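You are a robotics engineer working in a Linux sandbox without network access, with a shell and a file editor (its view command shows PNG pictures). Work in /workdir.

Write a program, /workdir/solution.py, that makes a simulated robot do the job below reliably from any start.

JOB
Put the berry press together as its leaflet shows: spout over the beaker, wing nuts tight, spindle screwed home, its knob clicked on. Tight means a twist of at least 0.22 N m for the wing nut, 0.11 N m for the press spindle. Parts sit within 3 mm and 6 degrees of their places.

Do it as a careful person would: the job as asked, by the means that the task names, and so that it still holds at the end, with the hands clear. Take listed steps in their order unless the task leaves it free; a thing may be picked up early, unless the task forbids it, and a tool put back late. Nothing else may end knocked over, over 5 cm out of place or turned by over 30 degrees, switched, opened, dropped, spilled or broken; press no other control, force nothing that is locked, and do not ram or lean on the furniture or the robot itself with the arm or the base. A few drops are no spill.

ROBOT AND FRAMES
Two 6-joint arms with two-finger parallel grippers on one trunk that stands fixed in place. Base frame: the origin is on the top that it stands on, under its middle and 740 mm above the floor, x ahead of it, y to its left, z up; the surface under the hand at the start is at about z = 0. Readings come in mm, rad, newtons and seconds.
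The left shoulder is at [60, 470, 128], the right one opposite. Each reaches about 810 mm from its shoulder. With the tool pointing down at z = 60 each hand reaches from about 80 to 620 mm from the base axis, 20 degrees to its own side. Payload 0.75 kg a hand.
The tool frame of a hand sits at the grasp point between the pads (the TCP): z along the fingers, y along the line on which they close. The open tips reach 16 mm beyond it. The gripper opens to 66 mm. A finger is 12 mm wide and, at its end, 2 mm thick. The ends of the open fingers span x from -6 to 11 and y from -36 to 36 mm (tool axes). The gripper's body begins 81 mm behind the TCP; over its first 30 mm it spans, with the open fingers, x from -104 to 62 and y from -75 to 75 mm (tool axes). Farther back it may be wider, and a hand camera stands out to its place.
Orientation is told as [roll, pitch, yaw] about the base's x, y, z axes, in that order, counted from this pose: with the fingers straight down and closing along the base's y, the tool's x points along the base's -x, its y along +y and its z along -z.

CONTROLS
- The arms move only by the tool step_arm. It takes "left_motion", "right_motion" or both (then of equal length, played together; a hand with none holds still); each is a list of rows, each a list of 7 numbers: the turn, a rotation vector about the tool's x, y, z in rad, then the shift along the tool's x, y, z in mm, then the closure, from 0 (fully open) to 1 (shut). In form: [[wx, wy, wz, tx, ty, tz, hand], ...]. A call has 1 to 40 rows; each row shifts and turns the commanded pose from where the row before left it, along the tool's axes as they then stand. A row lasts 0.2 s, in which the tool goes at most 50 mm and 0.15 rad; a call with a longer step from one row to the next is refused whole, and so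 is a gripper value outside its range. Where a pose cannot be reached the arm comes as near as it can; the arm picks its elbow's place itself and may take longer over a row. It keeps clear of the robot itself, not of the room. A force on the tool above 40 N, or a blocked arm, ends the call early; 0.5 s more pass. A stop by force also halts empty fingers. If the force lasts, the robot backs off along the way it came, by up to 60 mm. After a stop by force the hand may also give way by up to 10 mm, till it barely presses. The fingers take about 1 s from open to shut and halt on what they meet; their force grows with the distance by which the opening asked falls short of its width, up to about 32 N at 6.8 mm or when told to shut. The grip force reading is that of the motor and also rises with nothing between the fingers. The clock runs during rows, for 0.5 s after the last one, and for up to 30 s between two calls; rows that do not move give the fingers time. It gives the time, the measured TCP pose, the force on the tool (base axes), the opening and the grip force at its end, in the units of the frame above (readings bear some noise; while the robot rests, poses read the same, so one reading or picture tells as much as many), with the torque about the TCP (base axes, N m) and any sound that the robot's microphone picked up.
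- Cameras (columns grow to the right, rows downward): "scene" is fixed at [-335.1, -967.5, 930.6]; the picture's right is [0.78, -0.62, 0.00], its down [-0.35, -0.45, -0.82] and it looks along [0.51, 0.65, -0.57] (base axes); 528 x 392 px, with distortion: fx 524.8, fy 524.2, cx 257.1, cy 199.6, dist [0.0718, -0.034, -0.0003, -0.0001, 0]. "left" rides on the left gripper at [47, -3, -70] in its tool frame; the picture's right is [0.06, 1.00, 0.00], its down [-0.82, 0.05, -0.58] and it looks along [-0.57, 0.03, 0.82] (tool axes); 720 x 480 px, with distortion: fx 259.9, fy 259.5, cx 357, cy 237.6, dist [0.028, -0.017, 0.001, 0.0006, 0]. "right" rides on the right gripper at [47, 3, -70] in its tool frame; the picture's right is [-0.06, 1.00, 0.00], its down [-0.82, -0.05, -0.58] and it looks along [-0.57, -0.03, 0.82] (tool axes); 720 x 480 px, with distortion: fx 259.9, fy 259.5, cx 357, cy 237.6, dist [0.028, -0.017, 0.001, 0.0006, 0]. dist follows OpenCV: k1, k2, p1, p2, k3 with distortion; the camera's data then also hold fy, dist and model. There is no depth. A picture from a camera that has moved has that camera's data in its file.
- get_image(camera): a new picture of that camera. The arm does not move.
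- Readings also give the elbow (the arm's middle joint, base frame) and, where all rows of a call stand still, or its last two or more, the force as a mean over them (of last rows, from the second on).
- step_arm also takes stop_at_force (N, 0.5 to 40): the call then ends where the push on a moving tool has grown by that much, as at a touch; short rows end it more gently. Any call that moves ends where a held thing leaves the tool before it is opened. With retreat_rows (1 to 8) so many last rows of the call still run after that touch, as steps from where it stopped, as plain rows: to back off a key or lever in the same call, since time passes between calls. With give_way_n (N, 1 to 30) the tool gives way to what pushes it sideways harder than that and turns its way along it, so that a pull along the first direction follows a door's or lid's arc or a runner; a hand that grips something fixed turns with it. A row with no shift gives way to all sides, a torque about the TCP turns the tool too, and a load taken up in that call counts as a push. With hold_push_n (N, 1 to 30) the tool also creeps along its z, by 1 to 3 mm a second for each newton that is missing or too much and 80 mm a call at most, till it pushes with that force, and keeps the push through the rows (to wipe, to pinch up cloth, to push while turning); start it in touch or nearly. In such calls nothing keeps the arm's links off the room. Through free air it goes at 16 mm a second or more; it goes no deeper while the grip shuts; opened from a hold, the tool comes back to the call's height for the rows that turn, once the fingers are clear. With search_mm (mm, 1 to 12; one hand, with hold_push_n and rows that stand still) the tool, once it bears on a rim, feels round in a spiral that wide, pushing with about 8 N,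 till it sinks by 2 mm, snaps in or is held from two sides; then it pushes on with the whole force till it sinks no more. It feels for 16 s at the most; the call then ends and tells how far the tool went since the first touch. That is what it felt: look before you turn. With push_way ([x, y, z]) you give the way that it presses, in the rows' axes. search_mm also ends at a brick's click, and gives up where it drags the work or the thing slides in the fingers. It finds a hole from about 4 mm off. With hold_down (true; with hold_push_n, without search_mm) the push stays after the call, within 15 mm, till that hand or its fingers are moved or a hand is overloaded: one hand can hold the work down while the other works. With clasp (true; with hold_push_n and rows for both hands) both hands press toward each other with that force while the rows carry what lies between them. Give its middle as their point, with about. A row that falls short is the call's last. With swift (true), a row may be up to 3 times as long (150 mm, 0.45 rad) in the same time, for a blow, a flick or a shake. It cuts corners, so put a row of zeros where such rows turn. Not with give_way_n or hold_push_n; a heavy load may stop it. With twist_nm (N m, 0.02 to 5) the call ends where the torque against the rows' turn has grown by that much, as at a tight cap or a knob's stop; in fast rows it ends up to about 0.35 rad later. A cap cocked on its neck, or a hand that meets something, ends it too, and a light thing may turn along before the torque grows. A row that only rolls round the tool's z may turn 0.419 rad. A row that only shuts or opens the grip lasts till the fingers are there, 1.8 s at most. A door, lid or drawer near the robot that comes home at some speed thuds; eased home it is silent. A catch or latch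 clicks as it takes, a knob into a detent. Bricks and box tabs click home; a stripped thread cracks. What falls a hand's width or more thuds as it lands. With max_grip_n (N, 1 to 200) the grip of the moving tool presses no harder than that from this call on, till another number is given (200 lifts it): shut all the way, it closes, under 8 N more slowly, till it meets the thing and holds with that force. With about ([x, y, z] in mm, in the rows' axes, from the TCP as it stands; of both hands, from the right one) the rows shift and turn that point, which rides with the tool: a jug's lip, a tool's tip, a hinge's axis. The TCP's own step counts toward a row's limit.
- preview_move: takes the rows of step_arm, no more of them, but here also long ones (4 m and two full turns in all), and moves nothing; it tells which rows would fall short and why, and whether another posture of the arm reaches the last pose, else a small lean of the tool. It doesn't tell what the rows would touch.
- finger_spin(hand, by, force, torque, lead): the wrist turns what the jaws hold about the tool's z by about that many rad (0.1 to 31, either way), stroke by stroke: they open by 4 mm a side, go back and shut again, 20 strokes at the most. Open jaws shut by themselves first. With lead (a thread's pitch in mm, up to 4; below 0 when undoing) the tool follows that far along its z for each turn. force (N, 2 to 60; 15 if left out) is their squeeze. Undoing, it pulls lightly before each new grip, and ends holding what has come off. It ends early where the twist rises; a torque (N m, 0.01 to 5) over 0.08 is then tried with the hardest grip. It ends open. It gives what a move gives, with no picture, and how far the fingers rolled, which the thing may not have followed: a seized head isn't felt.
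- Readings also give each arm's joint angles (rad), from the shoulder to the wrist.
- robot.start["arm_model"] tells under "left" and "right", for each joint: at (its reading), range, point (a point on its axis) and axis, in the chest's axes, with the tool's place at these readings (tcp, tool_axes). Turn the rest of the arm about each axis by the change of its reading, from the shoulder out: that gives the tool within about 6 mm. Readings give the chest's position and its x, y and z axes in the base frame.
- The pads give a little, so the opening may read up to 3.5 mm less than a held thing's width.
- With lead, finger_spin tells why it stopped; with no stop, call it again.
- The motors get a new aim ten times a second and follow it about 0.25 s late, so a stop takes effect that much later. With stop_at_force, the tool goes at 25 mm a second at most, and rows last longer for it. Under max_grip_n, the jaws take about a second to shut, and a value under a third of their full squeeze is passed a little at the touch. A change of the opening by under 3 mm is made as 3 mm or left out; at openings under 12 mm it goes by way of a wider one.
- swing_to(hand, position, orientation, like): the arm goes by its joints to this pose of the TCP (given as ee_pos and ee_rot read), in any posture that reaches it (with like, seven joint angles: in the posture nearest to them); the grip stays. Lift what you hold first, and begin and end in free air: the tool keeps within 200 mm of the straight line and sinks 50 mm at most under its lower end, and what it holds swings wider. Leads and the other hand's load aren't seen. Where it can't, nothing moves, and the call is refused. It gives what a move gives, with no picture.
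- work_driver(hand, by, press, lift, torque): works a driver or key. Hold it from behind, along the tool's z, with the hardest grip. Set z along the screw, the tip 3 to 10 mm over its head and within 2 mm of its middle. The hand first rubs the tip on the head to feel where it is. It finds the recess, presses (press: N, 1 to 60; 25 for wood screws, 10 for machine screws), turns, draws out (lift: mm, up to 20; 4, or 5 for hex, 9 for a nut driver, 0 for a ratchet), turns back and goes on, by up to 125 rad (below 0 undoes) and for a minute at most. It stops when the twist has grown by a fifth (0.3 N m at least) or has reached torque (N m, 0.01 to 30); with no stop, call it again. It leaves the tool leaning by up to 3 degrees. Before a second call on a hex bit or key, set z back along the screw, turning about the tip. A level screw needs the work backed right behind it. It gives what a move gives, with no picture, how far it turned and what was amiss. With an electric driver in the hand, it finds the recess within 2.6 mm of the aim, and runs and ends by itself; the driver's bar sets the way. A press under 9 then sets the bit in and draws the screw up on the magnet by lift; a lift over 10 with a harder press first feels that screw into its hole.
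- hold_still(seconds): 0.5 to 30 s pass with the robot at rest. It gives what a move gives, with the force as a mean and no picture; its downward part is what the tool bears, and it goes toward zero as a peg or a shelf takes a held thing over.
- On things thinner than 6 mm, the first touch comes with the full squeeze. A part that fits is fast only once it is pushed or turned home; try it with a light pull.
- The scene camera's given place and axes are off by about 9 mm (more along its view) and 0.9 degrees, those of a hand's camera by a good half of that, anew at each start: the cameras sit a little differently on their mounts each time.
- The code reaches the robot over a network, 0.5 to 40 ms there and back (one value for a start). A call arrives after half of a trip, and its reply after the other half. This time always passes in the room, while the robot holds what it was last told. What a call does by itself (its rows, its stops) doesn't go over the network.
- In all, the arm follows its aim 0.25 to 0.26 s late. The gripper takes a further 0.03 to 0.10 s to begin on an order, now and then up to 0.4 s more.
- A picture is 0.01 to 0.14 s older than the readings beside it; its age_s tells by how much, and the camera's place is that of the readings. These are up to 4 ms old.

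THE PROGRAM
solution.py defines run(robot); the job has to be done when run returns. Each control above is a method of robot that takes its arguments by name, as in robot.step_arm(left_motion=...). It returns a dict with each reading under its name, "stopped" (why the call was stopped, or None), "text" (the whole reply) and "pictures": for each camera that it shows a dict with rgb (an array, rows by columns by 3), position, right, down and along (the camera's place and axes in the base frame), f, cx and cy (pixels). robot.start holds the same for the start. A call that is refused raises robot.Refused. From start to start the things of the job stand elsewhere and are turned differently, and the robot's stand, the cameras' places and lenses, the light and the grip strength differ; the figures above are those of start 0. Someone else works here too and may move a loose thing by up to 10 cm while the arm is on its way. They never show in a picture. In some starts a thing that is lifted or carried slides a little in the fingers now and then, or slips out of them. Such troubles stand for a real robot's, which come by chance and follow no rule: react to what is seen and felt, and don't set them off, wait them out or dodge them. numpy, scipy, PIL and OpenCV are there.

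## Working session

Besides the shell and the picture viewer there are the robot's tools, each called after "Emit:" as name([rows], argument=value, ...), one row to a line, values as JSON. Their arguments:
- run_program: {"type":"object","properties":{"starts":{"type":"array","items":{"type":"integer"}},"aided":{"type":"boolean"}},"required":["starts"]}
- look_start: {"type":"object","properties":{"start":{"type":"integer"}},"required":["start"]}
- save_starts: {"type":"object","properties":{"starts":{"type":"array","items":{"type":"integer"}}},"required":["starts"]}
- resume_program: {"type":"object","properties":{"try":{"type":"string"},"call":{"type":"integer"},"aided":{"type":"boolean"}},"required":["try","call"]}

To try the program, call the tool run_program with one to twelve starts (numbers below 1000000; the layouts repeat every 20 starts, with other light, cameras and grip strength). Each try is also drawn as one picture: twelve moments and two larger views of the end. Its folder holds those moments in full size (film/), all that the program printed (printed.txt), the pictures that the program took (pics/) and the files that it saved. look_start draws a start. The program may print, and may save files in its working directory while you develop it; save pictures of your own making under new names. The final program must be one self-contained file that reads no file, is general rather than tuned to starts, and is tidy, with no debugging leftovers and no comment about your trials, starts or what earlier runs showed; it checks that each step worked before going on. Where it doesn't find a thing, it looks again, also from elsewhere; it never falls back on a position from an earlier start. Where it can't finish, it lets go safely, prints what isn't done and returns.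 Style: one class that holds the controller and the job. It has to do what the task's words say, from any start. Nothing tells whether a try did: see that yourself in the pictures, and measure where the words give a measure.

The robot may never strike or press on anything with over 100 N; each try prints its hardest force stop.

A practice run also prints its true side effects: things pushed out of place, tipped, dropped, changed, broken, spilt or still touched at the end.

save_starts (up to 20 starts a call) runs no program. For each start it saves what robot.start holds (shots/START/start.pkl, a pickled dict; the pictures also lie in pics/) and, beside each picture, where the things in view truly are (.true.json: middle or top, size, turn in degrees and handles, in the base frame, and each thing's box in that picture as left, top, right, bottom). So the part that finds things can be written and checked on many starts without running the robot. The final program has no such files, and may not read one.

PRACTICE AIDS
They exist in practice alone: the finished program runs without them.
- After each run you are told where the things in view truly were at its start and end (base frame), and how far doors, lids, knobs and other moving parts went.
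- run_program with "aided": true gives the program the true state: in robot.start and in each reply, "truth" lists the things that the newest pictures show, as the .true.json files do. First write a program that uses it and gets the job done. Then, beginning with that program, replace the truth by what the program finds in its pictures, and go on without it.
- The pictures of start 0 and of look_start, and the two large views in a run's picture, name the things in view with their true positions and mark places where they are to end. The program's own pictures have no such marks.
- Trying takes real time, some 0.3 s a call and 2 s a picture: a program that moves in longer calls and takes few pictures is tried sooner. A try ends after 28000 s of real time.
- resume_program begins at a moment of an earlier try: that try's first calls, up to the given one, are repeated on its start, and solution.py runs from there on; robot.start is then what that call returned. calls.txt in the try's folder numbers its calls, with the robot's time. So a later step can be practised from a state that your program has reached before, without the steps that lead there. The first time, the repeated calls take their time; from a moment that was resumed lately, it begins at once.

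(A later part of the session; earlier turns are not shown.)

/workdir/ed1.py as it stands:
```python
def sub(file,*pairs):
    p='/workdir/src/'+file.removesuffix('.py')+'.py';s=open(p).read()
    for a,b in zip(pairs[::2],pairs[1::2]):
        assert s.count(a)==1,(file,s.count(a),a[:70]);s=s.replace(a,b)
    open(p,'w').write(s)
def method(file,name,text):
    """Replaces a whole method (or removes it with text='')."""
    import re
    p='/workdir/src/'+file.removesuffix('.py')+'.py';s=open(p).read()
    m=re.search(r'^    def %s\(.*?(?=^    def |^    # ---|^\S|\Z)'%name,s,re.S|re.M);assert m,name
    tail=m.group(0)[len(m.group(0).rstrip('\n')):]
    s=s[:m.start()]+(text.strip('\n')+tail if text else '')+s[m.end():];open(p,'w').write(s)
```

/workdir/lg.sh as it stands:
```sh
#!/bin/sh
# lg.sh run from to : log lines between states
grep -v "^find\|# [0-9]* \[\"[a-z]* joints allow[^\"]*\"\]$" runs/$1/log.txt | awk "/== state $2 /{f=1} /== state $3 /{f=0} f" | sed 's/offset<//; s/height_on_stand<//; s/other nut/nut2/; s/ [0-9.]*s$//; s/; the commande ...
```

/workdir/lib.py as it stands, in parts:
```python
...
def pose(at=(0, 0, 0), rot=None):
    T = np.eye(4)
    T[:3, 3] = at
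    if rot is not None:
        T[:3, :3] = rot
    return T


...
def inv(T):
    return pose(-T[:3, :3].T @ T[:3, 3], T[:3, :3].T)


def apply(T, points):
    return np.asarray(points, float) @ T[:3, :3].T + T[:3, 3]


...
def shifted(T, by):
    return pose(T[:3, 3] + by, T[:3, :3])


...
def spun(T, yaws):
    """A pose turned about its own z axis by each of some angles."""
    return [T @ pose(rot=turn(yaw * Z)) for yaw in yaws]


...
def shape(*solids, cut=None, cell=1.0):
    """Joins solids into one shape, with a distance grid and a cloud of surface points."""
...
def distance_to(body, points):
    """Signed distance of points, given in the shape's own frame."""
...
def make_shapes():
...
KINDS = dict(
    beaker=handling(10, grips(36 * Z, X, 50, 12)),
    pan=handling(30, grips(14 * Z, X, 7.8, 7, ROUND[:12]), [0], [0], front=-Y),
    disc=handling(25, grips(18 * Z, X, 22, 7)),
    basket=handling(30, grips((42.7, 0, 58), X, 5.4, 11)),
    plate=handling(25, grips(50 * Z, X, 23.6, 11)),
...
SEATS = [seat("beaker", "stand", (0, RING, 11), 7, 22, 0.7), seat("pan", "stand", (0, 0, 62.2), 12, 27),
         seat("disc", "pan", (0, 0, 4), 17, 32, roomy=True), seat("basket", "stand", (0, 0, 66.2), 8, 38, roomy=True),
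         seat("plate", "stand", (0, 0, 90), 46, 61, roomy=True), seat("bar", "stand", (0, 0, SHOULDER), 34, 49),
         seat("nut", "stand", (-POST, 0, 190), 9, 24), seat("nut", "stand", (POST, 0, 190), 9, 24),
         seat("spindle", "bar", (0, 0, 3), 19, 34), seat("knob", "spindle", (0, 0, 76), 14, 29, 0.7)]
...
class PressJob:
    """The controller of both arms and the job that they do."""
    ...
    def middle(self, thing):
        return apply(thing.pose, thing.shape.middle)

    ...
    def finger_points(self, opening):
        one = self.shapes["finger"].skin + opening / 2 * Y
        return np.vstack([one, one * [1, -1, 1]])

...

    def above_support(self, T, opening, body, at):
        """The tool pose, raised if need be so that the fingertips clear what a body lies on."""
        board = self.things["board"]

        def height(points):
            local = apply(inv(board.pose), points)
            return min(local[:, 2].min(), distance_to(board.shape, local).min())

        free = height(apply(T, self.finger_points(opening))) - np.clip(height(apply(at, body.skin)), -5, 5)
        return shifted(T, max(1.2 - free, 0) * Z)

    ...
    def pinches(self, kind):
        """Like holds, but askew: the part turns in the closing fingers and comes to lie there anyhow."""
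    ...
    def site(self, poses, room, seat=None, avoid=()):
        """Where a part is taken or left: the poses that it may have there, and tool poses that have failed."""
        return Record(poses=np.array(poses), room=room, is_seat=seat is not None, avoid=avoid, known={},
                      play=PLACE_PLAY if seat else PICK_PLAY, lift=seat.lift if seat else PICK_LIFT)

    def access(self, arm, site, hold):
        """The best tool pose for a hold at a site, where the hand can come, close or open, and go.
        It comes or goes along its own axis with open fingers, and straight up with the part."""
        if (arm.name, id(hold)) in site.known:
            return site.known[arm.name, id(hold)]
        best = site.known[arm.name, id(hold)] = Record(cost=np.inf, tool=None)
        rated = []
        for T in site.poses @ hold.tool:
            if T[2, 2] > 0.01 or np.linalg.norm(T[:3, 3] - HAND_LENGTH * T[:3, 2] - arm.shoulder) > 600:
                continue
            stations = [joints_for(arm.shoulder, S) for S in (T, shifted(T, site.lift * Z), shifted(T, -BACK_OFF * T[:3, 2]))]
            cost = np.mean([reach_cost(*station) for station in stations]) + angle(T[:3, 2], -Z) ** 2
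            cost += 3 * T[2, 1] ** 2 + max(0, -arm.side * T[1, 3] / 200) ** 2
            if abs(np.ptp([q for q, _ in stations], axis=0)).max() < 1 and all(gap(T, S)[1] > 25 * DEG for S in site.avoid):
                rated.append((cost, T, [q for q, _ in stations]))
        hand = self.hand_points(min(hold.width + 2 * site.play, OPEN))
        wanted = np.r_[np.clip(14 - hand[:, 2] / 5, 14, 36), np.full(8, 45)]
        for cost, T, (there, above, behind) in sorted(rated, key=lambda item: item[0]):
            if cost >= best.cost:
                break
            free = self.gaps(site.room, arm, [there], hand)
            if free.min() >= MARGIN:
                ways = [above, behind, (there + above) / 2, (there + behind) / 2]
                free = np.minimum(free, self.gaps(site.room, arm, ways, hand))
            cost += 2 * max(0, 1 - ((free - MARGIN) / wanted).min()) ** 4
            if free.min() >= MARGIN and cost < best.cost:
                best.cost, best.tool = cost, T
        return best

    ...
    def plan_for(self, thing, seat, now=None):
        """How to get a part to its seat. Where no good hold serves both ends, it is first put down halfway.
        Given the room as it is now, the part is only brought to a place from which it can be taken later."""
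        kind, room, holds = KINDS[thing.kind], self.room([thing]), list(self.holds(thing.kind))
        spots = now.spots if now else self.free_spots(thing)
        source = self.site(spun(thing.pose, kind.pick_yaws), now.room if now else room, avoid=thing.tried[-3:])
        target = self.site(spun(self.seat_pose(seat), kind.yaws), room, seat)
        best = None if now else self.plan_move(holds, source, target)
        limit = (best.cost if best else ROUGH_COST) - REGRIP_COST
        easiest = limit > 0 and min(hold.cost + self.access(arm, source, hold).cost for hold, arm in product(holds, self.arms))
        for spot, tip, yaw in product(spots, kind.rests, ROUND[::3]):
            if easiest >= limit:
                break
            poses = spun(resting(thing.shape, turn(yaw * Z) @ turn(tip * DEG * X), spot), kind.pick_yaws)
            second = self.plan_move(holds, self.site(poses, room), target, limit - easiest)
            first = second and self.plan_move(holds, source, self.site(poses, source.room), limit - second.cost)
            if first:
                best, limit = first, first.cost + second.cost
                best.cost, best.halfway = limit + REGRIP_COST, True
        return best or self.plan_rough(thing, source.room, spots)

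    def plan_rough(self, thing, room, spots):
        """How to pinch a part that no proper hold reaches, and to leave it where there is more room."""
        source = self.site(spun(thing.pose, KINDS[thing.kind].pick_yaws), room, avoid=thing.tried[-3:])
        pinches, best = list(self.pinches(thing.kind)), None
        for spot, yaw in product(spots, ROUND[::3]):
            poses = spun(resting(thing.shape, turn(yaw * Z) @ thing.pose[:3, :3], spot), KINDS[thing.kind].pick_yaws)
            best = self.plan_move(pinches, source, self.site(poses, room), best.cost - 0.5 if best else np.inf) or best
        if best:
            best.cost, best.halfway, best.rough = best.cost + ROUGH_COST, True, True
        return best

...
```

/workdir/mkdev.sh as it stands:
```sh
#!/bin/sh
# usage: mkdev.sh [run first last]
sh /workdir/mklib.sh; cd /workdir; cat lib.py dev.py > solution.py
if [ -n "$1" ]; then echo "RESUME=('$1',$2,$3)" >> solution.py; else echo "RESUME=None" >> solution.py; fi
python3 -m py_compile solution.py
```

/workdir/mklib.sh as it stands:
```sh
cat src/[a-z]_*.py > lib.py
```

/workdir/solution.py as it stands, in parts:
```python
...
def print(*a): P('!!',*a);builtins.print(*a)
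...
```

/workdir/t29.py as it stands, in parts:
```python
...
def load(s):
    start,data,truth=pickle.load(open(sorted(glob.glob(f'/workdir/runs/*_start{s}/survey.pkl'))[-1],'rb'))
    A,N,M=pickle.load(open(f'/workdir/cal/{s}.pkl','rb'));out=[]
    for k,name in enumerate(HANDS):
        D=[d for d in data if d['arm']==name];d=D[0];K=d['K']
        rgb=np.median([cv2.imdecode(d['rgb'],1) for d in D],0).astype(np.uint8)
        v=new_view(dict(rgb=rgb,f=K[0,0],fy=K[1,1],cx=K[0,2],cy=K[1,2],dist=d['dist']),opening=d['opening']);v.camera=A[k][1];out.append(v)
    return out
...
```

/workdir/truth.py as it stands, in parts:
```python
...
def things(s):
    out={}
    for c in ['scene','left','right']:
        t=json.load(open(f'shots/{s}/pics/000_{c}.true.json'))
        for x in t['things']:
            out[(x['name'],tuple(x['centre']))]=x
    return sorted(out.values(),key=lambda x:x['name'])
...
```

```bash
cd /workdir && for r in 51 52 55 57 58; do echo == $r; sh lg.sh 029_start$r 3 5 200 | grep " off " | awk '{print}' | sed 's/ sc [^ ]* w[0-9.]*//; s/yaw [-0-9]* | st [^ ]*//; s/slid.*//' | awk '{z=$0} /sits/ || / -?[0-3]\.[0-9]? ?\] tilt [0-9.]+  ?err/ {print}' | cut -c1-110; done
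```

```text
== 51
149 t313 l track basket off [-0.1 -0.2 0.7] tilt 0.2  err [-0.3 -0.1 0.3] tilt 0 
151 t315 l track basket off [0.4 0.2 0.3] tilt 0.1  err [-0.7 -0.9 0.9] tilt 1 
154 t321 l sits basket off [0.7 0.2 0.2] tilt 0.5  err [-0.4 -0.5 0.8] tilt 0
155 t321 l sits basket off [0.8 0.7 0. ] tilt 0.2  err [-0.4 -0.2 0.7] tilt 0
199 t429 l track plate off [1. 1.3 0. ] tilt 0.6  err [0.1 1.4 0.4] tilt 1 
201 t431 l track plate off [0.5 1.2 1. ] tilt 0.3  err [0.4 2.2 0.4] tilt 1 
203 t432 l track plate off [0.6 0.6 1.1] tilt 0.2  err [0.3 2.5 -0.5] tilt 1 
206 t438 l sits plate off [0.3 -1.8 0.7] tilt 1.0  err [0.1 -0.3 1.2] tilt 0
207 t438 l sits plate off [0.3 -1.8 0.6] tilt 0.0  err [0.1 -0.7 1. ] tilt 0
== 52
162 t338 r track basket off [-0.4 -0.3 3.5] tilt 0.2  err [0.8 -0.4 1.2] tilt 0 
168 t349 r track basket off [2.3 1.1 1.8] tilt 1.8  err [0.5 -0.3 0.5] tilt 2 
172 t354 r track basket off [-0.2 -1.4 2.5] tilt 0.2  err [1.2 -0.4 1.1] tilt 1 
174 t356 r track basket off [0.5 -0.5 2. ] tilt 0.2  err [0.6 -0.6 0.7] tilt 0 
177 t361 r sits basket off [-0.1 -0.3 0. ] tilt 0.2  err [0. -0.3 0.7] tilt 0
178 t361 r sits basket off [-0.2 -0.3 -0.1] tilt 0.1  err [-0. -0.3 0.6] tilt 0
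200 t408 l track plate off [1.4 0.3 0.8] tilt 1.1  err [-0.1 -1.1 1.3] tilt 1 
202 t410 l track plate off [1.5 -0.9 1.7] tilt 0.2  err [-0.3 -0.8 1.2] tilt 1 
204 t412 l track plate off [0.5 0.7 1.9] tilt 1.6  err [-0.6 0.5 0.4] tilt 1 
207 t418 l sits plate off [0.6 0.5 1.4] tilt 1.0  err [0.7 0. 1.8] tilt 0
208 t418 l sits plate off [0.5 0.6 1.2] tilt 0.0  err [0.7 -0.4 1.6] tilt 0
== 55
198 t478 r track basket off [0.1 -1.1 0.4] tilt 0.5  err [-0.4 0. 1.1] tilt 0 
200 t480 r track basket off [0.3 -0.1 0.4] tilt 0.2  err [-0. -0.1 1.1] tilt 0 
203 t484 r sits basket off [0.7 0.4 -0.2] tilt 0.5  err [0.2 0.4 0.5] tilt 0
204 t484 r sits basket off [0.3 0.4 -0.1] tilt 0.1  err [0.1 0.4 0.6] tilt 0
231 t534 r track plate off [-0.7 -0.9 1.5] tilt 0.8  err [0.6 -0.1 2. ] tilt 1 
233 t536 r track plate off [1.7 0.4 2.5] tilt 0.3  err [0.5 -0.8 2. ] tilt 0 
235 t538 r track plate off [-0.5 -0.4 2.7] tilt 0.2  err [0.3 -0.4 1.2] tilt 0 
238 t543 r sits plate off [-1. -0.1 1. ] tilt 0.9  err [0.3 -0.3 1.5] tilt 0
239 t543 r sits plate off [-0.8 -0.1 0.5] tilt 0.0  err [0.1 -0.1 1. ] tilt 0
== 57
142 t315 r track basket off [0.2 -1.4 1.5] tilt 0.4  err [0.4 -0.2 1.2] tilt 0 
144 t317 r track basket off [-1.2 -0.8 0.8] tilt 0.3  err [0.3 -0.8 1.5] tilt 1 
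146 t319 r track basket off [1. 0.5 0.8] tilt 0.2  err [0.3 -0.6 0.5] tilt 1 
148 t321 r track basket off [0.1 -0.9 1.4] tilt 0.4  err [0.2 -0.7 1. ] tilt 0 
151 t326 r sits basket off [-0.4 -0.7 -0.1] tilt 0.4  err [-0.1 -0.5 0.5] tilt 0
152 t326 r sits basket off [-0.4 -0.5 -0.1] tilt 0.1  err [-0.1 -0.4 0.6] tilt 0
174 t373 r track plate off [-0.6 1.1 0.4] tilt 0.4  err [-0.3 -0.1 0.9] tilt 1 
179 t380 r sits plate off [-0.2 -0.1 0.5] tilt 1.0  err [-0.4 0. 1. ] tilt 0
180 t380 r sits plate off [0. -0.2 0.4] tilt 0.0  err [0.4 -0.2 0.9] tilt 0
== 58
166 t395 r track basket off [0.4 -0.9 0.8] tilt 0.1  err [0.1 0.1 0.1] tilt 0 
168 t397 r track basket off [0.3 -1. 0. ] tilt 0.1  err [0.1 0. 0.3] tilt 0 
170 t399 r track basket off [0.7 -0.5 1.1] tilt 0.3  err [0.2 -0.5 0.3] tilt 0 
173 t404 r sits basket off [-0.1 0.2 -0.5] tilt 0.5  err [-0.3 -0.1 -0.3] tilt 0
174 t404 r sits basket off [0.2 -0.2 -0.3] tilt 0.1  err [-0.1 -0.3 -0.1] tilt 0
198 t446 r track plate off [-0.8 0.5 0.1] tilt 0.4  err [0.1 0.6 0.2] tilt 0 
201 t451 r sits plate off [-0.2 0.1 0.5] tilt 1.2  err [-0.1 0.7 0.5] tilt 0
202 t451 r sits plate off [-0.6 0.3 0.5] tilt 0.0  err [0.2 0.6 0.6] tilt 0
```

```bash
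cd /workdir; sleep 560; sed 's/ bea .*bar / bar /' plan_new.txt | cut -c1-260
```

```text
0 173s EARLY nut r7.5/w11/2/0=>(241,-384,t90) EARLY-ROUGH other nut r18.6/w11/30/30=>(400,-372,t73) [76s] bar r0.4/10/10s58 nut r5.0/45/45s200 =>(458,-262,t0) r1.8/25/25 nut r8.2/21/20ws198 =>(458,-403,t90) r3.9/40/50H spi l1.4/30/50^s55 kno r0.4/19/20s62
1 126s EARLY nut r7.7/w11/1/0=>(255,-282,t90) [56s] bar r0.8/19/20s60 nut r5.4/40/50s39 =>(321,190,t0) l1.1/10/10 nut r4.2/32/60s170 =>(367,-339,t0) r0.8/5/5 spi l0.6/30/30vs48 kno r0.8/23/25s52
2 84s [16s] bar r0.1/5/1s70 nut r3.4/38/50s74 =>(446,-175,t0) r0.7/0/1 nut r3.8/41/50s120 =>(453,-345,t0) r1.0/10/11 spi l0.8/40/30vs75 kno r0.2/11/10s62
3 126s EARLY nut l7.6/w40/3/0=>(233,294,t90) [53s] bar r0.5/20/20s52 nut l4.0/40/50s311 =>(165,246,t0) l0.7/0/0 nut r6.3/13/80s118 spi l1.9/29/50^s91 kno r0.6/23/25s43
4 125s [4s] bar r0.8/20/20s54 nut r5.2/40/50s45 =>(293,190,t0) l1.1/10/10 nut r8.4/4/15ws173 =>(377,-292,t90) r4.0/45/45H spi l3.3/12/10vs232 =>(298,266,t80) l1.3/40/40 kno r0.5/13/30s55
5 75s [13s] bar r1.9/35/35s32 nut l3.1/1/0s268 =>(240,281,t0) l0.7/0/0 nut r4.6/39/45s161 =>(452,-148,t0) r1.6/20/20 spi l1.7/20/60^s100 kno r1.4/34/40s32
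6 74s [12s] bar r1.3/30/30s40 nut l5.0/43/45s57 =>(287,330,t0) l0.7/0/0 nut r4.5/42/45s67 =>(442,-139,t0) r1.3/15/15 spi l2.1/50/50^s83 kno r1.5/35/35s37
```

```bash
cd /workdir && pkill -f t30.py; cat > e15.py <<'EOF'
from ed1 import *
sub('g_plan', "np.clip(14 - hand[:, 2] / 5, 14, 36)", "np.interp(hand[:, 2], (-110, 0, 12, 16), (36, 14, 14, 6))")
EOF
python3 e15.py && sh mkdev.sh && (timeout 2400 python3 t30.py > plan_new.txt 2>&1 &); sleep 575; sed 's/ bea .*bar / bar /' plan_new.txt | cut -c1-260
```

```text
0 156s EARLY nut r7.0/w40/11/10=>(239,-222,t90) EARLY-ROUGH other nut r18.1/w11/29/29=>(250,-402,t73) [76s] bar r0.2/10/10s58 nut r3.6/50/40s107 =>(458,-372,t0) r0.8/25/25 nut r7.7/24/15ws240 =>(458,-403,t90) r3.0/45/45H spi l1.4/30/50^s55 kno r0.3/19/20s62
1 109s EARLY nut r6.8/w40/1/0=>(250,-190,t90) [52s] bar r0.4/21/20s56 nut r4.2/40/50s94 =>(457,-336,t0) r1.4/30/30 nut r3.3/32/60s170 =>(367,-339,t0) r0.2/5/5 spi l0.6/30/30vs48 kno r0.5/24/25s52
2 75s [14s] bar r0.1/5/1s70 nut r2.7/38/50s74 =>(446,-175,t0) r0.2/0/1 nut r3.0/41/50s120 =>(453,-345,t0) r0.3/10/11 spi l0.8/40/30vs75 kno r0.2/11/10s62
3 124s EARLY nut l7.0/w40/3/0=>(233,294,t90) [46s] bar r0.4/20/20s52 nut l2.9/50/40s280 =>(165,246,t0) l0.2/0/0 nut r6.3/13/80s118 spi l1.9/29/50^s91 kno r0.6/23/25s43
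4 101s [3s] bar r0.4/20/20s54 nut r4.4/40/50s45 =>(293,190,t0) l0.3/10/10 nut r7.4/4/15ws129 =>(447,-332,t90) r2.9/50/40H spi l3.2/12/10vs232 =>(298,266,t80) l1.2/40/40 kno r0.5/13/30s55
5 81s [18s] bar r1.6/35/35s28 nut l1.9/1/0s268 =>(240,281,t0) l0.2/0/0 nut r3.2/49/35s73 =>(452,-238,t0) r0.6/20/20 spi l1.7/20/60^s100 kno r1.4/34/40s32
6 77s [13s] bar r1.0/30/30s40 nut l4.4/43/45s57 =>(287,330,t0) l0.2/0/0 nut r3.1/47/40s109 =>(443,-259,t0) r0.4/15/15 spi l1.8/50/50^s83 kno r1.1/35/35s37
7 180s EARLY nut r7.5/w11/2/0=>(179,-163,t90) [83s] bar r0.4/20/20s50 nut r4.6/50/40s108 =>(338,-203,t0) r1.9/35/35 nut r10.1/51/50ws129 =>(409,-264,t90) r3.0/50/40H spi l0.3/20/20vs64 kno r0.6/25/25s42
8 96s [9s] bar r0.7/25/30s52 nut r5.2/52/40s91 =>(381,-242,t0) r2.4/40/40 nut r3.4/31/60s66 =>(450,-190,t0) r0.4/15/15 spi l3.5/24/10vs288 =>(303,301,t80) l1.2/40/40 kno r0.9/35/35s49
```

```bash
cd /workdir && sleep 570; sed 's/ bea .*bar / bar /' plan_new.txt | tail -n +8 | cut -c1-260
```

```text
7 180s EARLY nut r7.5/w11/2/0=>(179,-163,t90) [83s] bar r0.4/20/20s50 nut r4.6/50/40s108 =>(338,-203,t0) r1.9/35/35 nut r10.1/51/50ws129 =>(409,-264,t90) r3.0/50/40H spi l0.3/20/20vs64 kno r0.6/25/25s42
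8 96s [9s] bar r0.7/25/30s52 nut r5.2/52/40s91 =>(381,-242,t0) r2.4/40/40 nut r3.4/31/60s66 =>(450,-190,t0) r0.4/15/15 spi l3.5/24/10vs288 =>(303,301,t80) l1.2/40/40 kno r0.9/35/35s49
9 117s EARLY other nut r9.1/w40/3/40=>(205,-168,t90) [49s] bar r0.3/10/10s50 nut r3.2/31/60s101 =>(423,-227,t0) r0.2/0/0 nut r6.2/30/60s121 spi l0.9/36/35vs107 kno r0.3/20/20s51
10 132s EARLY pan l5.0/w7.8/1/0=>(417,106,t0) EARLY other nut r6.8/w40/1/0=>(271,-267,t90) [73s] bar r0.1/7/5s60 nut r3.4/40/50s96 =>(454,-317,t0) r0.6/20/20 nut r3.1/35/60s193 =>(455,-407,t0) r0.2/0/0 spi l1.5/30/50^s61 kno r0.5/10/25s65
11 145s EARLY nut l8.5/w11/23/25=>(300,282,t90) [56s] bar l0.5/20/20s46 nut l1.5/3/5s272 =>(273,413,t0) l0.2/0/0 nut l3.1/50/40s364 =>(282,373,t0) l0.4/10/10 spi l3.0/14/80^s140 kno r1.7/1/0s196 =>(216,-108,t0) l0.5/15/15
12 123s EARLY nut l6.8/w40/1/0=>(312,357,t90) [67s] bar r1.5/35/35s34 nut l3.0/40/50s181 =>(251,287,t0) l0.2/0/0 nut r3.3/49/40s93 =>(454,-238,t0) r0.6/20/20 spi l1.8/22/60^s99 kno r1.2/25/40s34
13 100s EARLY other nut r6.9/w40/2/0=>(356,-155,t90) [48s] bar r0.4/15/15s51 nut r3.0/50/40s113 =>(445,-285,t0) r0.2/5/5 nut l6.0/28/70s64 spi l1.4/36/45^s91 kno r0.5/25/25s53
14 78s [8s] bar r0.1/6/5s59 nut r3.3/41/50s104 =>(444,-295,t0) r0.7/20/20 nut r3.0/30/60s91 =>(444,-295,t0) r0.2/0/0 spi l3.8/21/10vs213 =>(289,192,t80) l1.4/30/50 kno r0.3/15/15s60
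15 92s EARLY other nut l8.3/w11/28/10=>(272,349,t90) [37s] bar r1.6/35/35s31 nut l2.9/50/40s311 =>(245,291,t0) l0.2/0/0 nut r3.4/29/60s79 =>(448,-238,t0) r0.6/20/20 spi l1.2/40/40^s73 kno l0.8/16/20s44
16 79s [16s] bar r1.6/35/35s32 nut r6.0/37/50s162 =>(457,-114,t0) r3.3/50/50 nut r3.5/54/40s85 =>(461,-234,t0) r0.6/20/20 spi l2.8/2/80^s80 kno l0.4/8/15s48
17 79s [6s] bar r0.7/25/25s39 nut l3.9/41/45s49 =>(275,270,t0) l0.2/5/5 nut r3.0/50/40s120 =>(439,-291,t0) r0.3/10/10 spi l4.0/15/10^s103 =>(279,220,t80) l1.2/35/45 kno r0.9/34/35s54
18 103s [24s] bar r0.2/11/10s65 nut r3.5/47/40s117 =>(395,-345,t0) r0.9/25/25 nut r2.8/50/40s187 =>(315,-348,t0) r0.2/0/0 spi l3.2/9/0vs254 =>(279,183,t80) l1.2/35/45 kno r0.3/15/15s50
```

```bash
cd /workdir && sed 's/ bea .*bar / bar /' plan_new.txt | tail -n 1 | cut -c1-260; pgrep -f t30.py; cp -r src src_030
```

```text
18 103s [24s] bar r0.2/11/10s65 nut r3.5/47/40s117 =>(395,-345,t0) r0.9/25/25 nut r2.8/50/40s187 =>(315,-348,t0) r0.2/0/0 spi l3.2/9/0vs254 =>(279,183,t80) l1.2/35/45 kno r0.3/15/15s50
12136
12138
12139
12140
```

Emit:
run_program(starts=[71,56,43,45,72], aided=true)

```text
start 71: the program ran to its end; ended at 1277 s after 534 calls; force stops 0; side effects: none; picture: runs/030_start71/film.png
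truly, at the start (base frame, mm): press stand middle [328.0, 141.0, 109.0], turned -91.0 degrees; juice beaker middle [266.0, 419.0, 30.0], turned 9.0 degrees; juice pan middle [398.0, 334.0, 20.0], turned -91.0 degrees; drain disc middle [214.0, 313.0, 21.0], turned -19.0 degrees; stave basket middle [404.0, -46.0, 44.0], turned -91.0 degrees; pressing plate middle [432.0, -205.0, 40.0], turned -123.0 degrees; cross bar middle [306.0, -94.0, 20.0], turned -91.0 degrees; wing nut middle [168.0, 174.0, 11.0], turned 89.0 degrees; wing nut middle [468.0, 39.0, 17.0], turned 80.0 degrees; press spindle middle [373.0, 466.0, 21.0], turned 117.0 degrees; spindle knob middle [197.0, -200.0, 21.0], turned -174.0 degrees; berry press board middle [333.0, 141.0, 5.0], turned -91.0 degrees; spindle block middle [435.0, 450.0, 24.0], turned -91.0 degrees; berry press leaflet middle [610.0, 430.0, 133.0], turned -90.0 degrees
truly, at the end (base frame, mm): press stand middle [328.0, 141.0, 109.0], turned -91.0 degrees; juice beaker middle [263.0, 142.0, 41.0], turned 29.0 degrees; juice pan middle [343.0, 141.0, 82.0], turned -91.0 degrees; drain disc middle [358.0, 140.0, 87.0], turned -45.0 degrees; stave basket middle [358.0, 141.0, 110.0], turned -64.0 degrees; pressing plate middle [360.0, 140.0, 130.0], turned -84.0 degrees; cross bar middle [359.0, 139.0, 185.0], turned -92.0 degrees; wing nut middle [360.0, 225.0, 203.0], turned -47.0 degrees; wing nut middle [356.0, 55.0, 203.0], turned -79.0 degrees; press spindle middle [359.0, 139.0, 208.0], turned -137.0 degrees; spindle knob middle [359.0, 139.0, 251.0], turned -148.0 degrees; spindle block middle [435.0, 451.0, 24.0], turned -91.0 degrees; berry press leaflet middle [610.0, 430.0, 133.0], turned -90.0 degrees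; berry press board middle [333.0, 141.0, 5.0], turned -91.0 degrees

start 56: the program ran to its end; ended at 3447 s after 1186 calls; force stops 0; side effects: none; picture: runs/030_start56/film.png
truly, at the start (base frame, mm): press stand middle [334.0, 77.0, 109.0], turned -88.0 degrees; juice beaker middle [176.0, 168.0, 27.0], turned -111.0 degrees; juice pan middle [341.0, 273.0, 20.0], turned 105.0 degrees; drain disc middle [501.0, 35.0, 19.0], turned 9.0 degrees; stave basket middle [436.0, -103.0, 44.0], turned -67.0 degrees; pressing plate middle [494.0, -236.0, 40.0], turned 180.0 degrees; cross bar middle [309.0, -212.0, 20.0], turned -73.0 degrees; wing nut middle [225.0, -159.0, 17.0], turned 15.0 degrees; wing nut middle [200.0, -235.0, 17.0], turned -83.0 degrees; press spindle middle [476.0, 159.0, 21.0], turned 81.0 degrees; spindle knob middle [182.0, -94.0, 18.0], turned 10.0 degrees; berry press board middle [339.0, 77.0, 5.0], turned -88.0 degrees; spindle block middle [424.0, 392.0, 24.0], turned -88.0 degrees; berry press leaflet middle [611.0, 367.0, 133.0], turned -90.0 degrees
truly, at the end (base frame, mm): press stand middle [334.0, 77.0, 109.0], turned -88.0 degrees; juice beaker middle [268.0, 74.0, 41.0], turned 78.0 degrees; juice pan middle [348.0, 78.0, 82.0], turned -88.0 degrees; drain disc middle [364.0, 79.0, 87.0], turned 72.0 degrees; stave basket middle [363.0, 79.0, 110.0], turned -38.0 degrees; pressing plate middle [364.0, 78.0, 130.0], turned -151.0 degrees; cross bar middle [364.0, 78.0, 185.0], turned 91.0 degrees; wing nut middle [225.0, -160.0, 17.0], turned 15.0 degrees; wing nut middle [457.0, -238.0, 20.0], turned 135.0 degrees; press spindle middle [476.0, 161.0, 19.0], turned 75.0 degrees; spindle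 knob middle [182.0, -95.0, 18.0], turned 10.0 degrees; spindle block middle [424.0, 392.0, 24.0], turned -88.0 degrees; berry press leaflet middle [611.0, 367.0, 133.0], turned -90.0 degrees
The nut needs another try: the right arm was stopped: stopped in row 8 (right hand): the held thing left the tool; the commanded pose is now the measured one
The nut needs another try: no grip takes the nut to its seat
The nut needs another try: no grip takes the nut to its seat
The nut needs another try: no grip takes the nut to its seat
The nut needs another try: no grip takes the nut to its seat
The nut needs another try: no grip takes the nut to its seat
The nut needs another try: no grip takes the nut to its seat
The nut needs another try: no grip takes the nut to its seat
The nut needs another try: no grip takes the nut to its seat
The nut needs another try: no grip takes the nut to its seat
Stopped, as the nut could not be fitted. Not done: nut, nut, spindle, knob

start 43: the program ran to its end; ended at 861 s after 420 calls; force stops 0; side effects: none; picture: runs/030_start43/film.png
truly, at the start (base frame, mm): press stand middle [275.0, 26.0, 109.0], turned -90.0 degrees; juice beaker middle [208.0, 386.0, 27.0], turned -98.0 degrees; juice pan middle [341.0, 221.0, 20.0], turned -90.0 degrees; drain disc middle [148.0, 197.0, 21.0], turned -179.0 degrees; stave basket middle [354.0, -159.0, 44.0], turned -90.0 degrees; pressing plate middle [440.0, -309.0, 38.0], turned -138.0 degrees; cross bar middle [257.0, -209.0, 20.0], turned -90.0 degrees; wing nut middle [139.0, -69.0, 17.0], turned 104.0 degrees; wing nut middle [184.0, -210.0, 17.0], turned 8.0 degrees; press spindle middle [302.0, 333.0, 21.0], turned 157.0 degrees; spindle knob middle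 [159.0, -266.0, 21.0], turned -7.0 degrees; berry press board middle [280.0, 26.0, 5.0], turned -90.0 degrees; spindle block middle [376.0, 337.0, 24.0], turned -90.0 degrees; berry press leaflet middle [559.0, 336.0, 133.0], turned -89.0 degrees
truly, at the end (base frame, mm): press stand middle [275.0, 26.0, 109.0], turned -90.0 degrees; juice beaker middle [209.0, 25.0, 41.0], turned -107.0 degrees; juice pan middle [332.0, 219.0, 20.0], turned -108.0 degrees; drain disc middle [148.0, 197.0, 21.0], turned -179.0 degrees; stave basket middle [354.0, -159.0, 44.0], turned -90.0 degrees; pressing plate middle [441.0, -309.0, 38.0], turned -138.0 degrees; cross bar middle [257.0, -209.0, 20.0], turned -90.0 degrees; wing nut middle [220.0, 289.0, 17.0], turned -45.0 degrees; wing nut middle [184.0, -210.0, 17.0], turned 8.0 degrees; press spindle middle [302.0, 333.0, 21.0], turned 157.0 degrees; spindle knob middle [159.0, -267.0, 21.0], turned -7.0 degrees; spindle block middle [376.0, 337.0, 24.0], turned -90.0 degrees; berry press leaflet middle [559.0, 336.0, 133.0], turned -89.0 degrees
The beaker needs another try: the beaker is not where it was
The pan needs another try: the pan has turned too far in the fingers
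The pan needs another try: the pan has turned too far in the fingers
The pan needs another try: the pan has turned too far in the fingers
The pan needs another try: the pan has turned too far in the fingers
The pan needs another try: the pan has turned too far in the fingers
The pan needs another try: the pan has turned too far in the fingers
The pan needs another try: the pan has turned too far in the fingers
The pan needs another try: the pan has turned too far in the fingers
The pan needs another try: the pan has turned too far in the fingers
The pan needs another try: the pan has turned too far in the fingers
Stopped, as the pan could not be fitted. Not done: pan, disc, basket, plate, bar, nut, nut, spindle, knob

start 45: the program ran to its end; ended at 1306 s after 537 calls; force stops 0; side effects: none; picture: runs/030_start45/film.png
truly, at the start (base frame, mm): press stand middle [335.0, 80.0, 109.0], turned -90.0 degrees; juice beaker middle [229.0, 444.0, 26.0], turned -120.0 degrees; juice pan middle [393.0, 283.0, 20.0], turned -84.0 degrees; drain disc middle [214.0, 337.0, 21.0], turned -114.0 degrees; stave basket middle [448.0, -106.0, 44.0], turned -19.0 degrees; pressing plate middle [412.0, -251.0, 40.0], turned -120.0 degrees; cross bar middle [318.0, -155.0, 20.0], turned -90.0 degrees; wing nut middle [179.0, 174.0, 11.0], turned 125.0 degrees; wing nut middle [230.0, -186.0, 17.0], turned -167.0 degrees; press spindle middle [353.0, 379.0, 21.0], turned 131.0 degrees; spindle knob middle [178.0, -260.0, 18.0], turned 15.0 degrees; berry press board middle [340.0, 80.0, 5.0], turned -90.0 degrees; spindle block middle [435.0, 392.0, 24.0], turned -90.0 degrees; berry press leaflet middle [610.0, 380.0, 133.0], turned -90.0 degrees
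truly, at the end (base frame, mm): press stand middle [335.0, 80.0, 109.0], turned -90.0 degrees; juice beaker middle [270.0, 80.0, 41.0], turned -127.0 degrees; juice pan middle [350.0, 80.0, 82.0], turned -89.0 degrees; drain disc middle [366.0, 81.0, 87.0], turned -68.0 degrees; stave basket middle [366.0, 81.0, 110.0], turned 0.0 degrees; pressing plate middle [366.0, 81.0, 130.0], turned -120.0 degrees; cross bar middle [365.0, 79.0, 185.0], turned -90.0 degrees; wing nut middle [365.0, 165.0, 203.0], turned 70.0 degrees; wing nut middle [365.0, -5.0, 203.0], turned -143.0 degrees; press spindle middle [365.0, 79.0, 208.0], turned 177.0 degrees; spindle knob middle [365.0, 79.0, 251.0], turned -103.0 degrees; spindle block middle [435.0, 392.0, 24.0], turned -90.0 degrees; berry press leaflet middle [610.0, 380.0, 133.0], turned -90.0 degrees
The knob needs another try: the knob is not where it was

start 72: the program ran to its end; ended at 1288 s after 534 calls; force stops 0; side effects: none; picture: runs/030_start72/film.png
truly, at the start (base frame, mm): press stand middle [328.0, 79.0, 109.0], turned -88.0 degrees; juice beaker middle [235.0, 364.0, 30.0], turned -162.0 degrees; juice pan middle [388.0, 276.0, 20.0], turned -88.0 degrees; drain disc middle [243.0, 267.0, 21.0], turned -88.0 degrees; stave basket middle [413.0, -103.0, 44.0], turned -88.0 degrees; pressing plate middle [493.0, 101.0, 38.0], turned 173.0 degrees; cross bar middle [318.0, -156.0, 20.0], turned -88.0 degrees; wing nut middle [252.0, -104.0, 17.0], turned -145.0 degrees; wing nut middle [205.0, 1.0, 17.0], turned 84.0 degrees; press spindle middle [324.0, 420.0, 21.0], turned 140.0 degrees; spindle knob middle [180.0, -182.0, 18.0], turned 136.0 degrees; berry press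 board middle [333.0, 79.0, 5.0], turned -88.0 degrees; spindle block middle [419.0, 394.0, 24.0], turned -88.0 degrees; berry press leaflet middle [618.0, 369.0, 133.0], turned -89.0 degrees
truly, at the end (base frame, mm): press stand middle [328.0, 80.0, 109.0], turned -88.0 degrees; juice beaker middle [263.0, 78.0, 41.0], turned -122.0 degrees; juice pan middle [344.0, 80.0, 82.0], turned -89.0 degrees; drain disc middle [359.0, 80.0, 87.0], turned -89.0 degrees; stave basket middle [358.0, 80.0, 110.0], turned -31.0 degrees; pressing plate middle [358.0, 80.0, 130.0], turned -154.0 degrees; cross bar middle [358.0, 79.0, 185.0], turned -88.0 degrees; wing nut middle [360.0, -5.0, 203.0], turned -136.0 degrees; wing nut middle [356.0, 165.0, 203.0], turned 78.0 degrees; press spindle middle [358.0, 79.0, 209.0], turned -178.0 degrees; spindle knob middle [358.0, 79.0, 251.0], turned 23.0 degrees; spindle block middle [419.0, 394.0, 24.0], turned -88.0 degrees; berry press leaflet middle [618.0, 369.0, 133.0], turned -89.0 degrees
The basket needs another try: the basket is not where it was
```

```bash
cd /workdir; sh lg.sh 030_start43 1 X 200 | head -40
```

```text
== state 1 pan call 98 real 788
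plan left cost 0.25 w 7.8 pick lean 5 place lean 5 halfway False
101 t245 l take pan sc 0.50/519 w23.8 at [346.9 214.7 20.1] tilt 0.2 err [5.9 -6.3 0.1] tilt 0
103 t248 l take pan sc 0.48/545 w23.8 at [346.7 214.8 19.9] tilt 0.2 err [5.7 -6.2 -0.1] tilt 0
107 t253 l track pan sc 0.45/466 w7.0 at [346.4 215.6 58.5] tilt 0.5 err [6.4 -6.4 0.5] tilt 0 slid 0.6mm 0.7deg
109 t261 l track pan sc 0.49/455 w7.0 off [-0.5 -2.4 27.3] tilt 0.4 yaw -3 | st 0.58/120 err [3.9 -0.2 1.6] tilt 0 slid 1.2mm 2.0deg
111 t263 l track pan sc 0.48/456 w7.0 off [-0.7 -1.5 14.7] tilt 0.4 yaw -0 | st 0.55/125 err [4.4 -0.6 0.8] tilt 0 slid 1.2mm 1.9deg
113 t265 l track pan sc 0.47/457 w7.0 off [-1.3 -0.3 14.1] tilt 0.4 yaw -0 | st 0.56/121 err [3.9 -0.3 1.2] tilt 0 slid 1.2mm 1.9deg
115 t266 l track pan sc 0.48/449 w7.0 off [0.4 -0.6 15.6] tilt 0.2 yaw -0 | st 0.57/119 err [4.4 -0.5 0.8] tilt 0 slid 1.3mm 2.5deg
117 t269 l track pan sc 0.51/444 w7.0 off [0.6 -0.9 6.6] tilt 5.8 yaw -2 | st 0.54/137 err [3.9 -1. 0.9] tilt 6 slid 2.2mm 7.4deg
119 t275 l track pan sc 0.51/462 w7.0 off [0. -0.1 6.6] tilt 5.9 yaw -2 | st 0.55/122 err [5.5 -1.3 0.9] tilt 6 slid 3.5mm 13.5deg
122 t279 l track pan sc 0.52/464 w7.0 off [1.8 0.3 22.9] tilt 2.6 yaw -0 | st 0.62/98 err [5.1 -0.3 0.6] tilt 3 slid 4.0mm 16.3deg
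!! The pan needs another try: the pan has turned too far in the fingers
125 t291 l track pan sc 0.52/451 w7.0 at [347.2 217.2 55.6] tilt 3.5 err [6.2 -5.8 0.6] tilt 4 slid 3.5mm 13.9deg
127 t294 l track pan sc 0.53/449 w7.0 at [342.6 213.4 27.6] tilt 0.5 err [6.6 -6.6 0.6] tilt 0 slid 3.5mm 13.9deg
131 t300 l set_down pan sc 0.51/501 w24.1 at [346. 213.6 20.1] tilt 0.2 err [6. -6.4 0.1] tilt 0
plan left cost 0.25 w 7.8 pick lean 5 place lean 5 halfway False
134 t307 l take pan sc 0.47/523 w24.1 at [346. 213.7 20.2] tilt 0.2 err [6. -6.3 0.2] tilt 0
136 t310 l take pan sc 0.52/522 w24.1 at [345.4 213.6 19.9] tilt 0.2 err [5.4 -6.4 -0.1] tilt 0
140 t316 l track pan sc 0.46/460 w7.0 at [345.4 216.5 57.1] tilt 0.6 err [6.4 -6.5 0.1] tilt 0 slid 1.3mm 0.4deg
142 t323 l track pan sc 0.46/467 w7.0 off [-0.2 -1.9 25.6] tilt 0.3 yaw 0 | st 0.58/115 err [4.9 -0.8 0.8] tilt 0 slid 1.2mm 0.8deg
144 t325 l track pan sc 0.47/468 w7.0 off [-0.6 -0.7 15.7] tilt 0.2 yaw -0 | st 0.54/121 err [5.5 -0.7 0.9] tilt 0 slid 1.3mm 0.9deg
146 t328 l track pan sc 0.45/482 w7.0 off [0.1 -0.9 6.6] tilt 6.2 yaw -1 | st 0.56/137 err [5.7 -1. 0.9] tilt 6 slid 2.6mm 6.5deg
148 t334 l track pan sc 0.47/460 w7.0 off [-0.5 -1.5 7. ] tilt 5.9 yaw -6 | st 0.58/129 err [4.9 -1.7 1.3] tilt 6 slid 4.7mm 14.6deg
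151 t338 l track pan sc 0.50/463 w7.0 off [1.3 -2.3 22.2] tilt 3.0 yaw -1 | st 0.59/107 err [6.5 -0.9 1. ] tilt 3 slid 5.2mm 17.5deg
!! The pan needs another try: the pan has turned too far in the fingers
154 t350 l track pan sc 0.48/457 w7.0 at [344.4 213.3 59.5] tilt 0.6 err [6.4 -6.7 0.5] tilt 0 slid 5.2mm 17.4deg
156 t352 l track pan sc 0.50/455 w7.0 at [343.3 212.2 29.6] tilt 0.4 err [6.3 -6.8 0.6] tilt 0 slid 5.3mm 17.8deg
160 t358 l set_down pan sc 0.50/507 w24.1 at [344.5 214.4 19.3] tilt 0.3 err [6.5 -6.6 -0.7] tilt 0
plan left cost 0.25 w 7.8 pick lean 5 place lean 5 halfway False
163 t366 l take pan sc 0.49/517 w24.1 at [344.2 214.5 19.7] tilt 0.3 err [6.2 -6.5 -0.3] tilt 0
165 t368 l take pan sc 0.52/531 w24.1 at [344. 214.3 19.7] tilt 0.2 err [6. -6.7 -0.3] tilt 0
169 t374 l track pan sc 0.46/459 w7.0 at [344.7 216.2 57.5] tilt 0.2 err [5.7 -6.8 0.5] tilt 0 slid 0.4mm 0.2deg
171 t382 l track pan sc 0.46/460 w7.0 off [-0.1 -3.3 25.5] tilt 0.3 yaw -0 | st 0.58/125 err [5. -1.3 0.7] tilt 0 slid 0.5mm 0.4deg
173 t383 l track pan sc 0.48/462 w7.0 off [-0.5 -0.3 16.2] tilt 0.2 yaw -1 | st 0.56/122 err [5.5 -1.3 1.3] tilt 0 slid 0.6mm 1.1deg
175 t386 l track pan sc 0.48/465 w7.0 off [0. -0.6 6.5] tilt 6.1 yaw -2 | st 0.53/142 err [5.5 -0.7 0.9] tilt 6 slid 1.7mm 6.6deg
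177 t392 l track pan sc 0.50/465 w7.0 off [-0.1 -1.5 6.8] tilt 5.8 yaw -3 | st 0.55/129 err [5.9 -1.6 1.1] tilt 6 slid 3.4mm 13.3deg
180 t396 l track pan sc 0.49/472 w7.0 off [0.2 0.1 20.1] tilt 2.8 yaw -0 | st 0.61/95 err [6.6 -1.4 0.9] tilt 3 slid 3.8mm 16.1deg
!! The pan needs another try: the pan has turned too far in the fingers
183 t408 l track pan sc 0.46/469 w7.0 at [343.2 213.1 58.9] tilt 0.6 err [6.2 -6.9 -0.1] tilt 0 slid 3.8mm 16.1deg
```

```bash
cd /workdir && sh lg.sh 030_start56 6 X 150 | grep "plan\|set_down\|!!\|landing" | head -50
```

```text
plan right cost 6.01 w 40 pick lean 40 place lean 45 halfway True
238 t534 r set_down nut2 sc 0.64/110 w56.4 at [457.8 -111.7 19.7] tilt 0.3 err [2.8 9.3 -0.3] tilt 0
plan right cost 3.20 w 16.4 pick lean 50 place lean 50 halfway False
!! The nut needs another try: the right arm was stopped: stopped in row 8 (right hand): the held thing left the tool
plan right cost 4.56 w 40 pick lean 1 place lean 0 halfway True
274 t662 r set_down nut2 sc 0.59/105 w55.8 at [462.6 -233.3 15. ] tilt 1.7 err [4.6 5.7 -5. ] tilt 0
plan right cost 4.54 w 40 pick lean 2 place lean 0 halfway True
291 t712 r set_down nut2 sc 0.59/108 w55.8 at [461.6 -234.4 15.9] tilt 1.4 err [4.6 5.6 -4.1] tilt 0
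plan right cost 4.54 w 40 pick lean 1 place lean 0 halfway True
308 t764 r set_down nut2 sc 0.59/108 w55.8 at [462.5 -234.1 15.6] tilt 1.9 err [4.5 4.9 -4.4] tilt 0
plan right cost 4.54 w 40 pick lean 2 place lean 0 halfway True
326 t819 r set_down nut2 sc 0.59/107 w55.8 at [461.8 -233.3 16.1] tilt 1.8 err [3.8 5.7 -3.9] tilt 0
plan right cost 4.54 w 40 pick lean 2 place lean 0 halfway True
343 t872 r set_down nut2 sc 0.59/104 w55.8 at [461.7 -233.3 14. ] tilt 2.3 err [4.7 4.7 -6. ] tilt 0
plan right cost 4.55 w 40 pick lean 2 place lean 0 halfway True
360 t926 r set_down nut2 sc 0.59/111 w55.8 at [462.3 -234.8 15.7] tilt 1.9 err [5.3 4.2 -4.3] tilt 0
!! The nut needs another try: no grip takes the nut to its seat
plan right cost 4.54 w 40 pick lean 2 place lean 0 halfway True
377 t981 r set_down nut2 sc 0.58/111 w55.5 at [461.5 -234.2 15.7] tilt 1.9 err [4.5 4.8 -4.3] tilt 0
plan right cost 4.54 w 40 pick lean 2 place lean 0 halfway True
394 t1034 r set_down nut2 sc 0.58/109 w55.8 at [461.6 -234.4 15.3] tilt 2.0 err [4.6 4.6 -4.7] tilt 0
plan right cost 4.54 w 40 pick lean 2 place lean 0 halfway True
413 t1088 r set_down nut2 sc 0.58/110 w55.8 at [462.6 -233.6 16. ] tilt 1.4 err [4.6 5.4 -4. ] tilt 0
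plan right cost 4.54 w 40 pick lean 1 place lean 0 halfway True
431 t1144 r set_down nut2 sc 0.60/110 w55.8 at [460.7 -232.6 15.8] tilt 1.9 err [4.7 5.4 -4.2] tilt 0
plan right cost 4.54 w 40 pick lean 2 place lean 0 halfway True
448 t1186 r set_down nut2 sc 0.59/110 w55.8 at [462.1 -233.9 15.7] tilt 1.8 err [4.1 5.1 -4.3] tilt 0
plan right cost 4.54 w 40 pick lean 2 place lean 0 halfway True
465 t1239 r set_down nut2 sc 0.59/107 w55.8 at [461.8 -233.4 15.6] tilt 2.0 err [4.8 5.6 -4.4] tilt 0
!! The nut needs another try: no grip takes the nut to its seat
plan right cost 4.54 w 40 pick lean 2 place lean 0 halfway True
482 t1293 r set_down nut2 sc 0.60/108 w55.8 at [462. -233. 15.4] tilt 2.0 err [5. 5. -4.6] tilt 0
plan right cost 4.54 w 40 pick lean 2 place lean 0 halfway True
499 t1346 r set_down nut2 sc 0.59/110 w55.8 at [462.4 -233.4 16. ] tilt 1.7 err [4.4 5.6 -4. ] tilt 0
plan right cost 4.54 w 40 pick lean 2 place lean 0 halfway True
516 t1395 r set_down nut2 sc 0.61/103 w55.5 at [460.7 -233.6 16.8] tilt 1.6 err [3.7 5.4 -3.2] tilt 0
plan right cost 4.54 w 40 pick lean 2 place lean 0 halfway True
533 t1444 r set_down nut2 sc 0.59/110 w55.8 at [461.8 -233.9 16.3] tilt 1.4 err [4.8 5.1 -3.7] tilt 0
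plan right cost 4.54 w 40 pick lean 1 place lean 0 halfway True
550 t1495 r set_down nut2 sc 0.60/108 w55.8 at [462.6 -234. 16.1] tilt 1.6 err [4.6 5. -3.9] tilt 0
plan right cost 4.54 w 40 pick lean 2 place lean 0 halfway True
567 t1542 r set_down nut2 sc 0.60/110 w56.1 at [461.4 -234.2 16.3] tilt 1.9 err [4.4 4.8 -3.7] tilt 0
!! The nut needs another try: no grip takes the nut to its seat
plan right cost 4.54 w 40 pick lean 2 place lean 0 halfway True
584 t1592 r set_down nut2 sc 0.60/110 w55.8 at [462.5 -232.8 15.4] tilt 1.6 err [4.5 5.2 -4.6] tilt 0
plan right cost 4.54 w 40 pick lean 2 place lean 0 halfway True
602 t1645 r set_down nut2 sc 0.61/110 w55.8 at [461.7 -233.5 16.3] tilt 1.7 err [4.7 5.5 -3.7] tilt 0
plan right cost 4.54 w 40 pick lean 2 place lean 0 halfway True
619 t1696 r set_down nut2 sc 0.57/108 w55.8 at [462.5 -232.1 15.8] tilt 1.7 err [4.5 5.9 -4.2] tilt 0
plan right cost 4.54 w 40 pick lean 2 place lean 0 halfway True
```

```bash
cd /workdir && sh mklib.sh && cp lib.py solution.py && cp lib.py lib_030.py && cat > e16.py <<'EOF'
from ed1 import *
method('g_plan', 'above_support', '''
    def height_of(self, points):
        """How far the lowest of some points is clear of the table and the board."""
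        board = self.things["board"]
        local = apply(inv(board.pose), points)
        return min(local[:, 2].min(), distance_to(board.shape, local).min())

    def above_support(self, T, opening, body, at):
        """The tool pose, raised if need be so that the fingertips clear what a body lies on."""
        free = self.height_of(apply(T, self.finger_points(opening))) - np.clip(self.height_of(apply(at, body.skin)), -5, 5)
        return shifted(T, max(1.2 - free, 0) * Z)

    def pick_site(self, thing, room):
        """The site of a loose part, which is raised if it seems sunk into what it lies on."""
        sunk = np.clip(-self.height_of(apply(thing.pose, thing.shape.skin)), 0, 5)
        return self.site(spun(shifted(thing.pose, sunk * Z), KINDS[thing.kind].pick_yaws), room, avoid=thing.tried[-3:])
''')
sub('g_plan', "self.site(spun(thing.pose, kind.pick_yaws), now.room if now else room, avoid=thing.tried[-3:])", "self.pick_site(thing, now.room if now else room)",
    "        source = self.site(spun(thing.pose, KINDS[thing.kind].pick_yaws), room, avoid=thing.tried[-3:])\n        pinches, best = list(self.pinches(thing.kind)), None\n",
    "        source, pinches, best = self.pick_site(thing, room), list(self.pinches(thing.kind)), None\n")
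EOF
python3 e16.py && sh mklib.sh && cat > t68.py <<'EOF'
import sys,importlib,pickle,numpy as np
L=importlib.import_module(sys.argv[1])
f=open('runs/030_start56/obs.pkl','rb')
while True:
    rec=pickle.load(f)
    if rec[0]>291: break
job=L.PressJob.__new__(L.PressJob);vars(job).update(pickle.loads(rec[1]));job.shapes=L.make_shapes()
for t in job.things.values(): t.shape=job.shapes[t.kind]
th=job.things[rec[3]];th.tried=[];p=job.plan_for(th,L.SEATS[6])
print(sys.argv[1],th.name,job.middle(th).round(1),'cost',round(p.cost,2),'width',p.width,'halfway',p.halfway,flush=True)
if sys.argv[1]=='lib':
    k=job.things['knob'];print('knob plan',job.plan_for(k,L.SEATS[9]) is not None,flush=True)
    print('above_support',job.above_support(th.pose@p.grip,32,th.shape,th.pose)[:3,3].round(1))
    L.PressJob(L.Record(start=pickle.load(open('shots/0/start.pkl','rb'))));print('constructs')
EOF
export OMP_NUM_THREADS=1; (timeout 90 python3 t68.py lib_030 &  timeout 90 python3 t68.py lib; wait); grep -n -i "truth\|open(\|pickle\|imwrite\|start [0-9]" lib.py
```

```text
lib other nut [ 461.6 -234.4   15.9] cost 3.82 width 16.4 halfway False
lib_030 other nut [ 461.6 -234.4   15.9] cost 4.54 width 40 halfway True
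knob plan True
above_support [ 467.2 -239.9   23. ]
constructs
```

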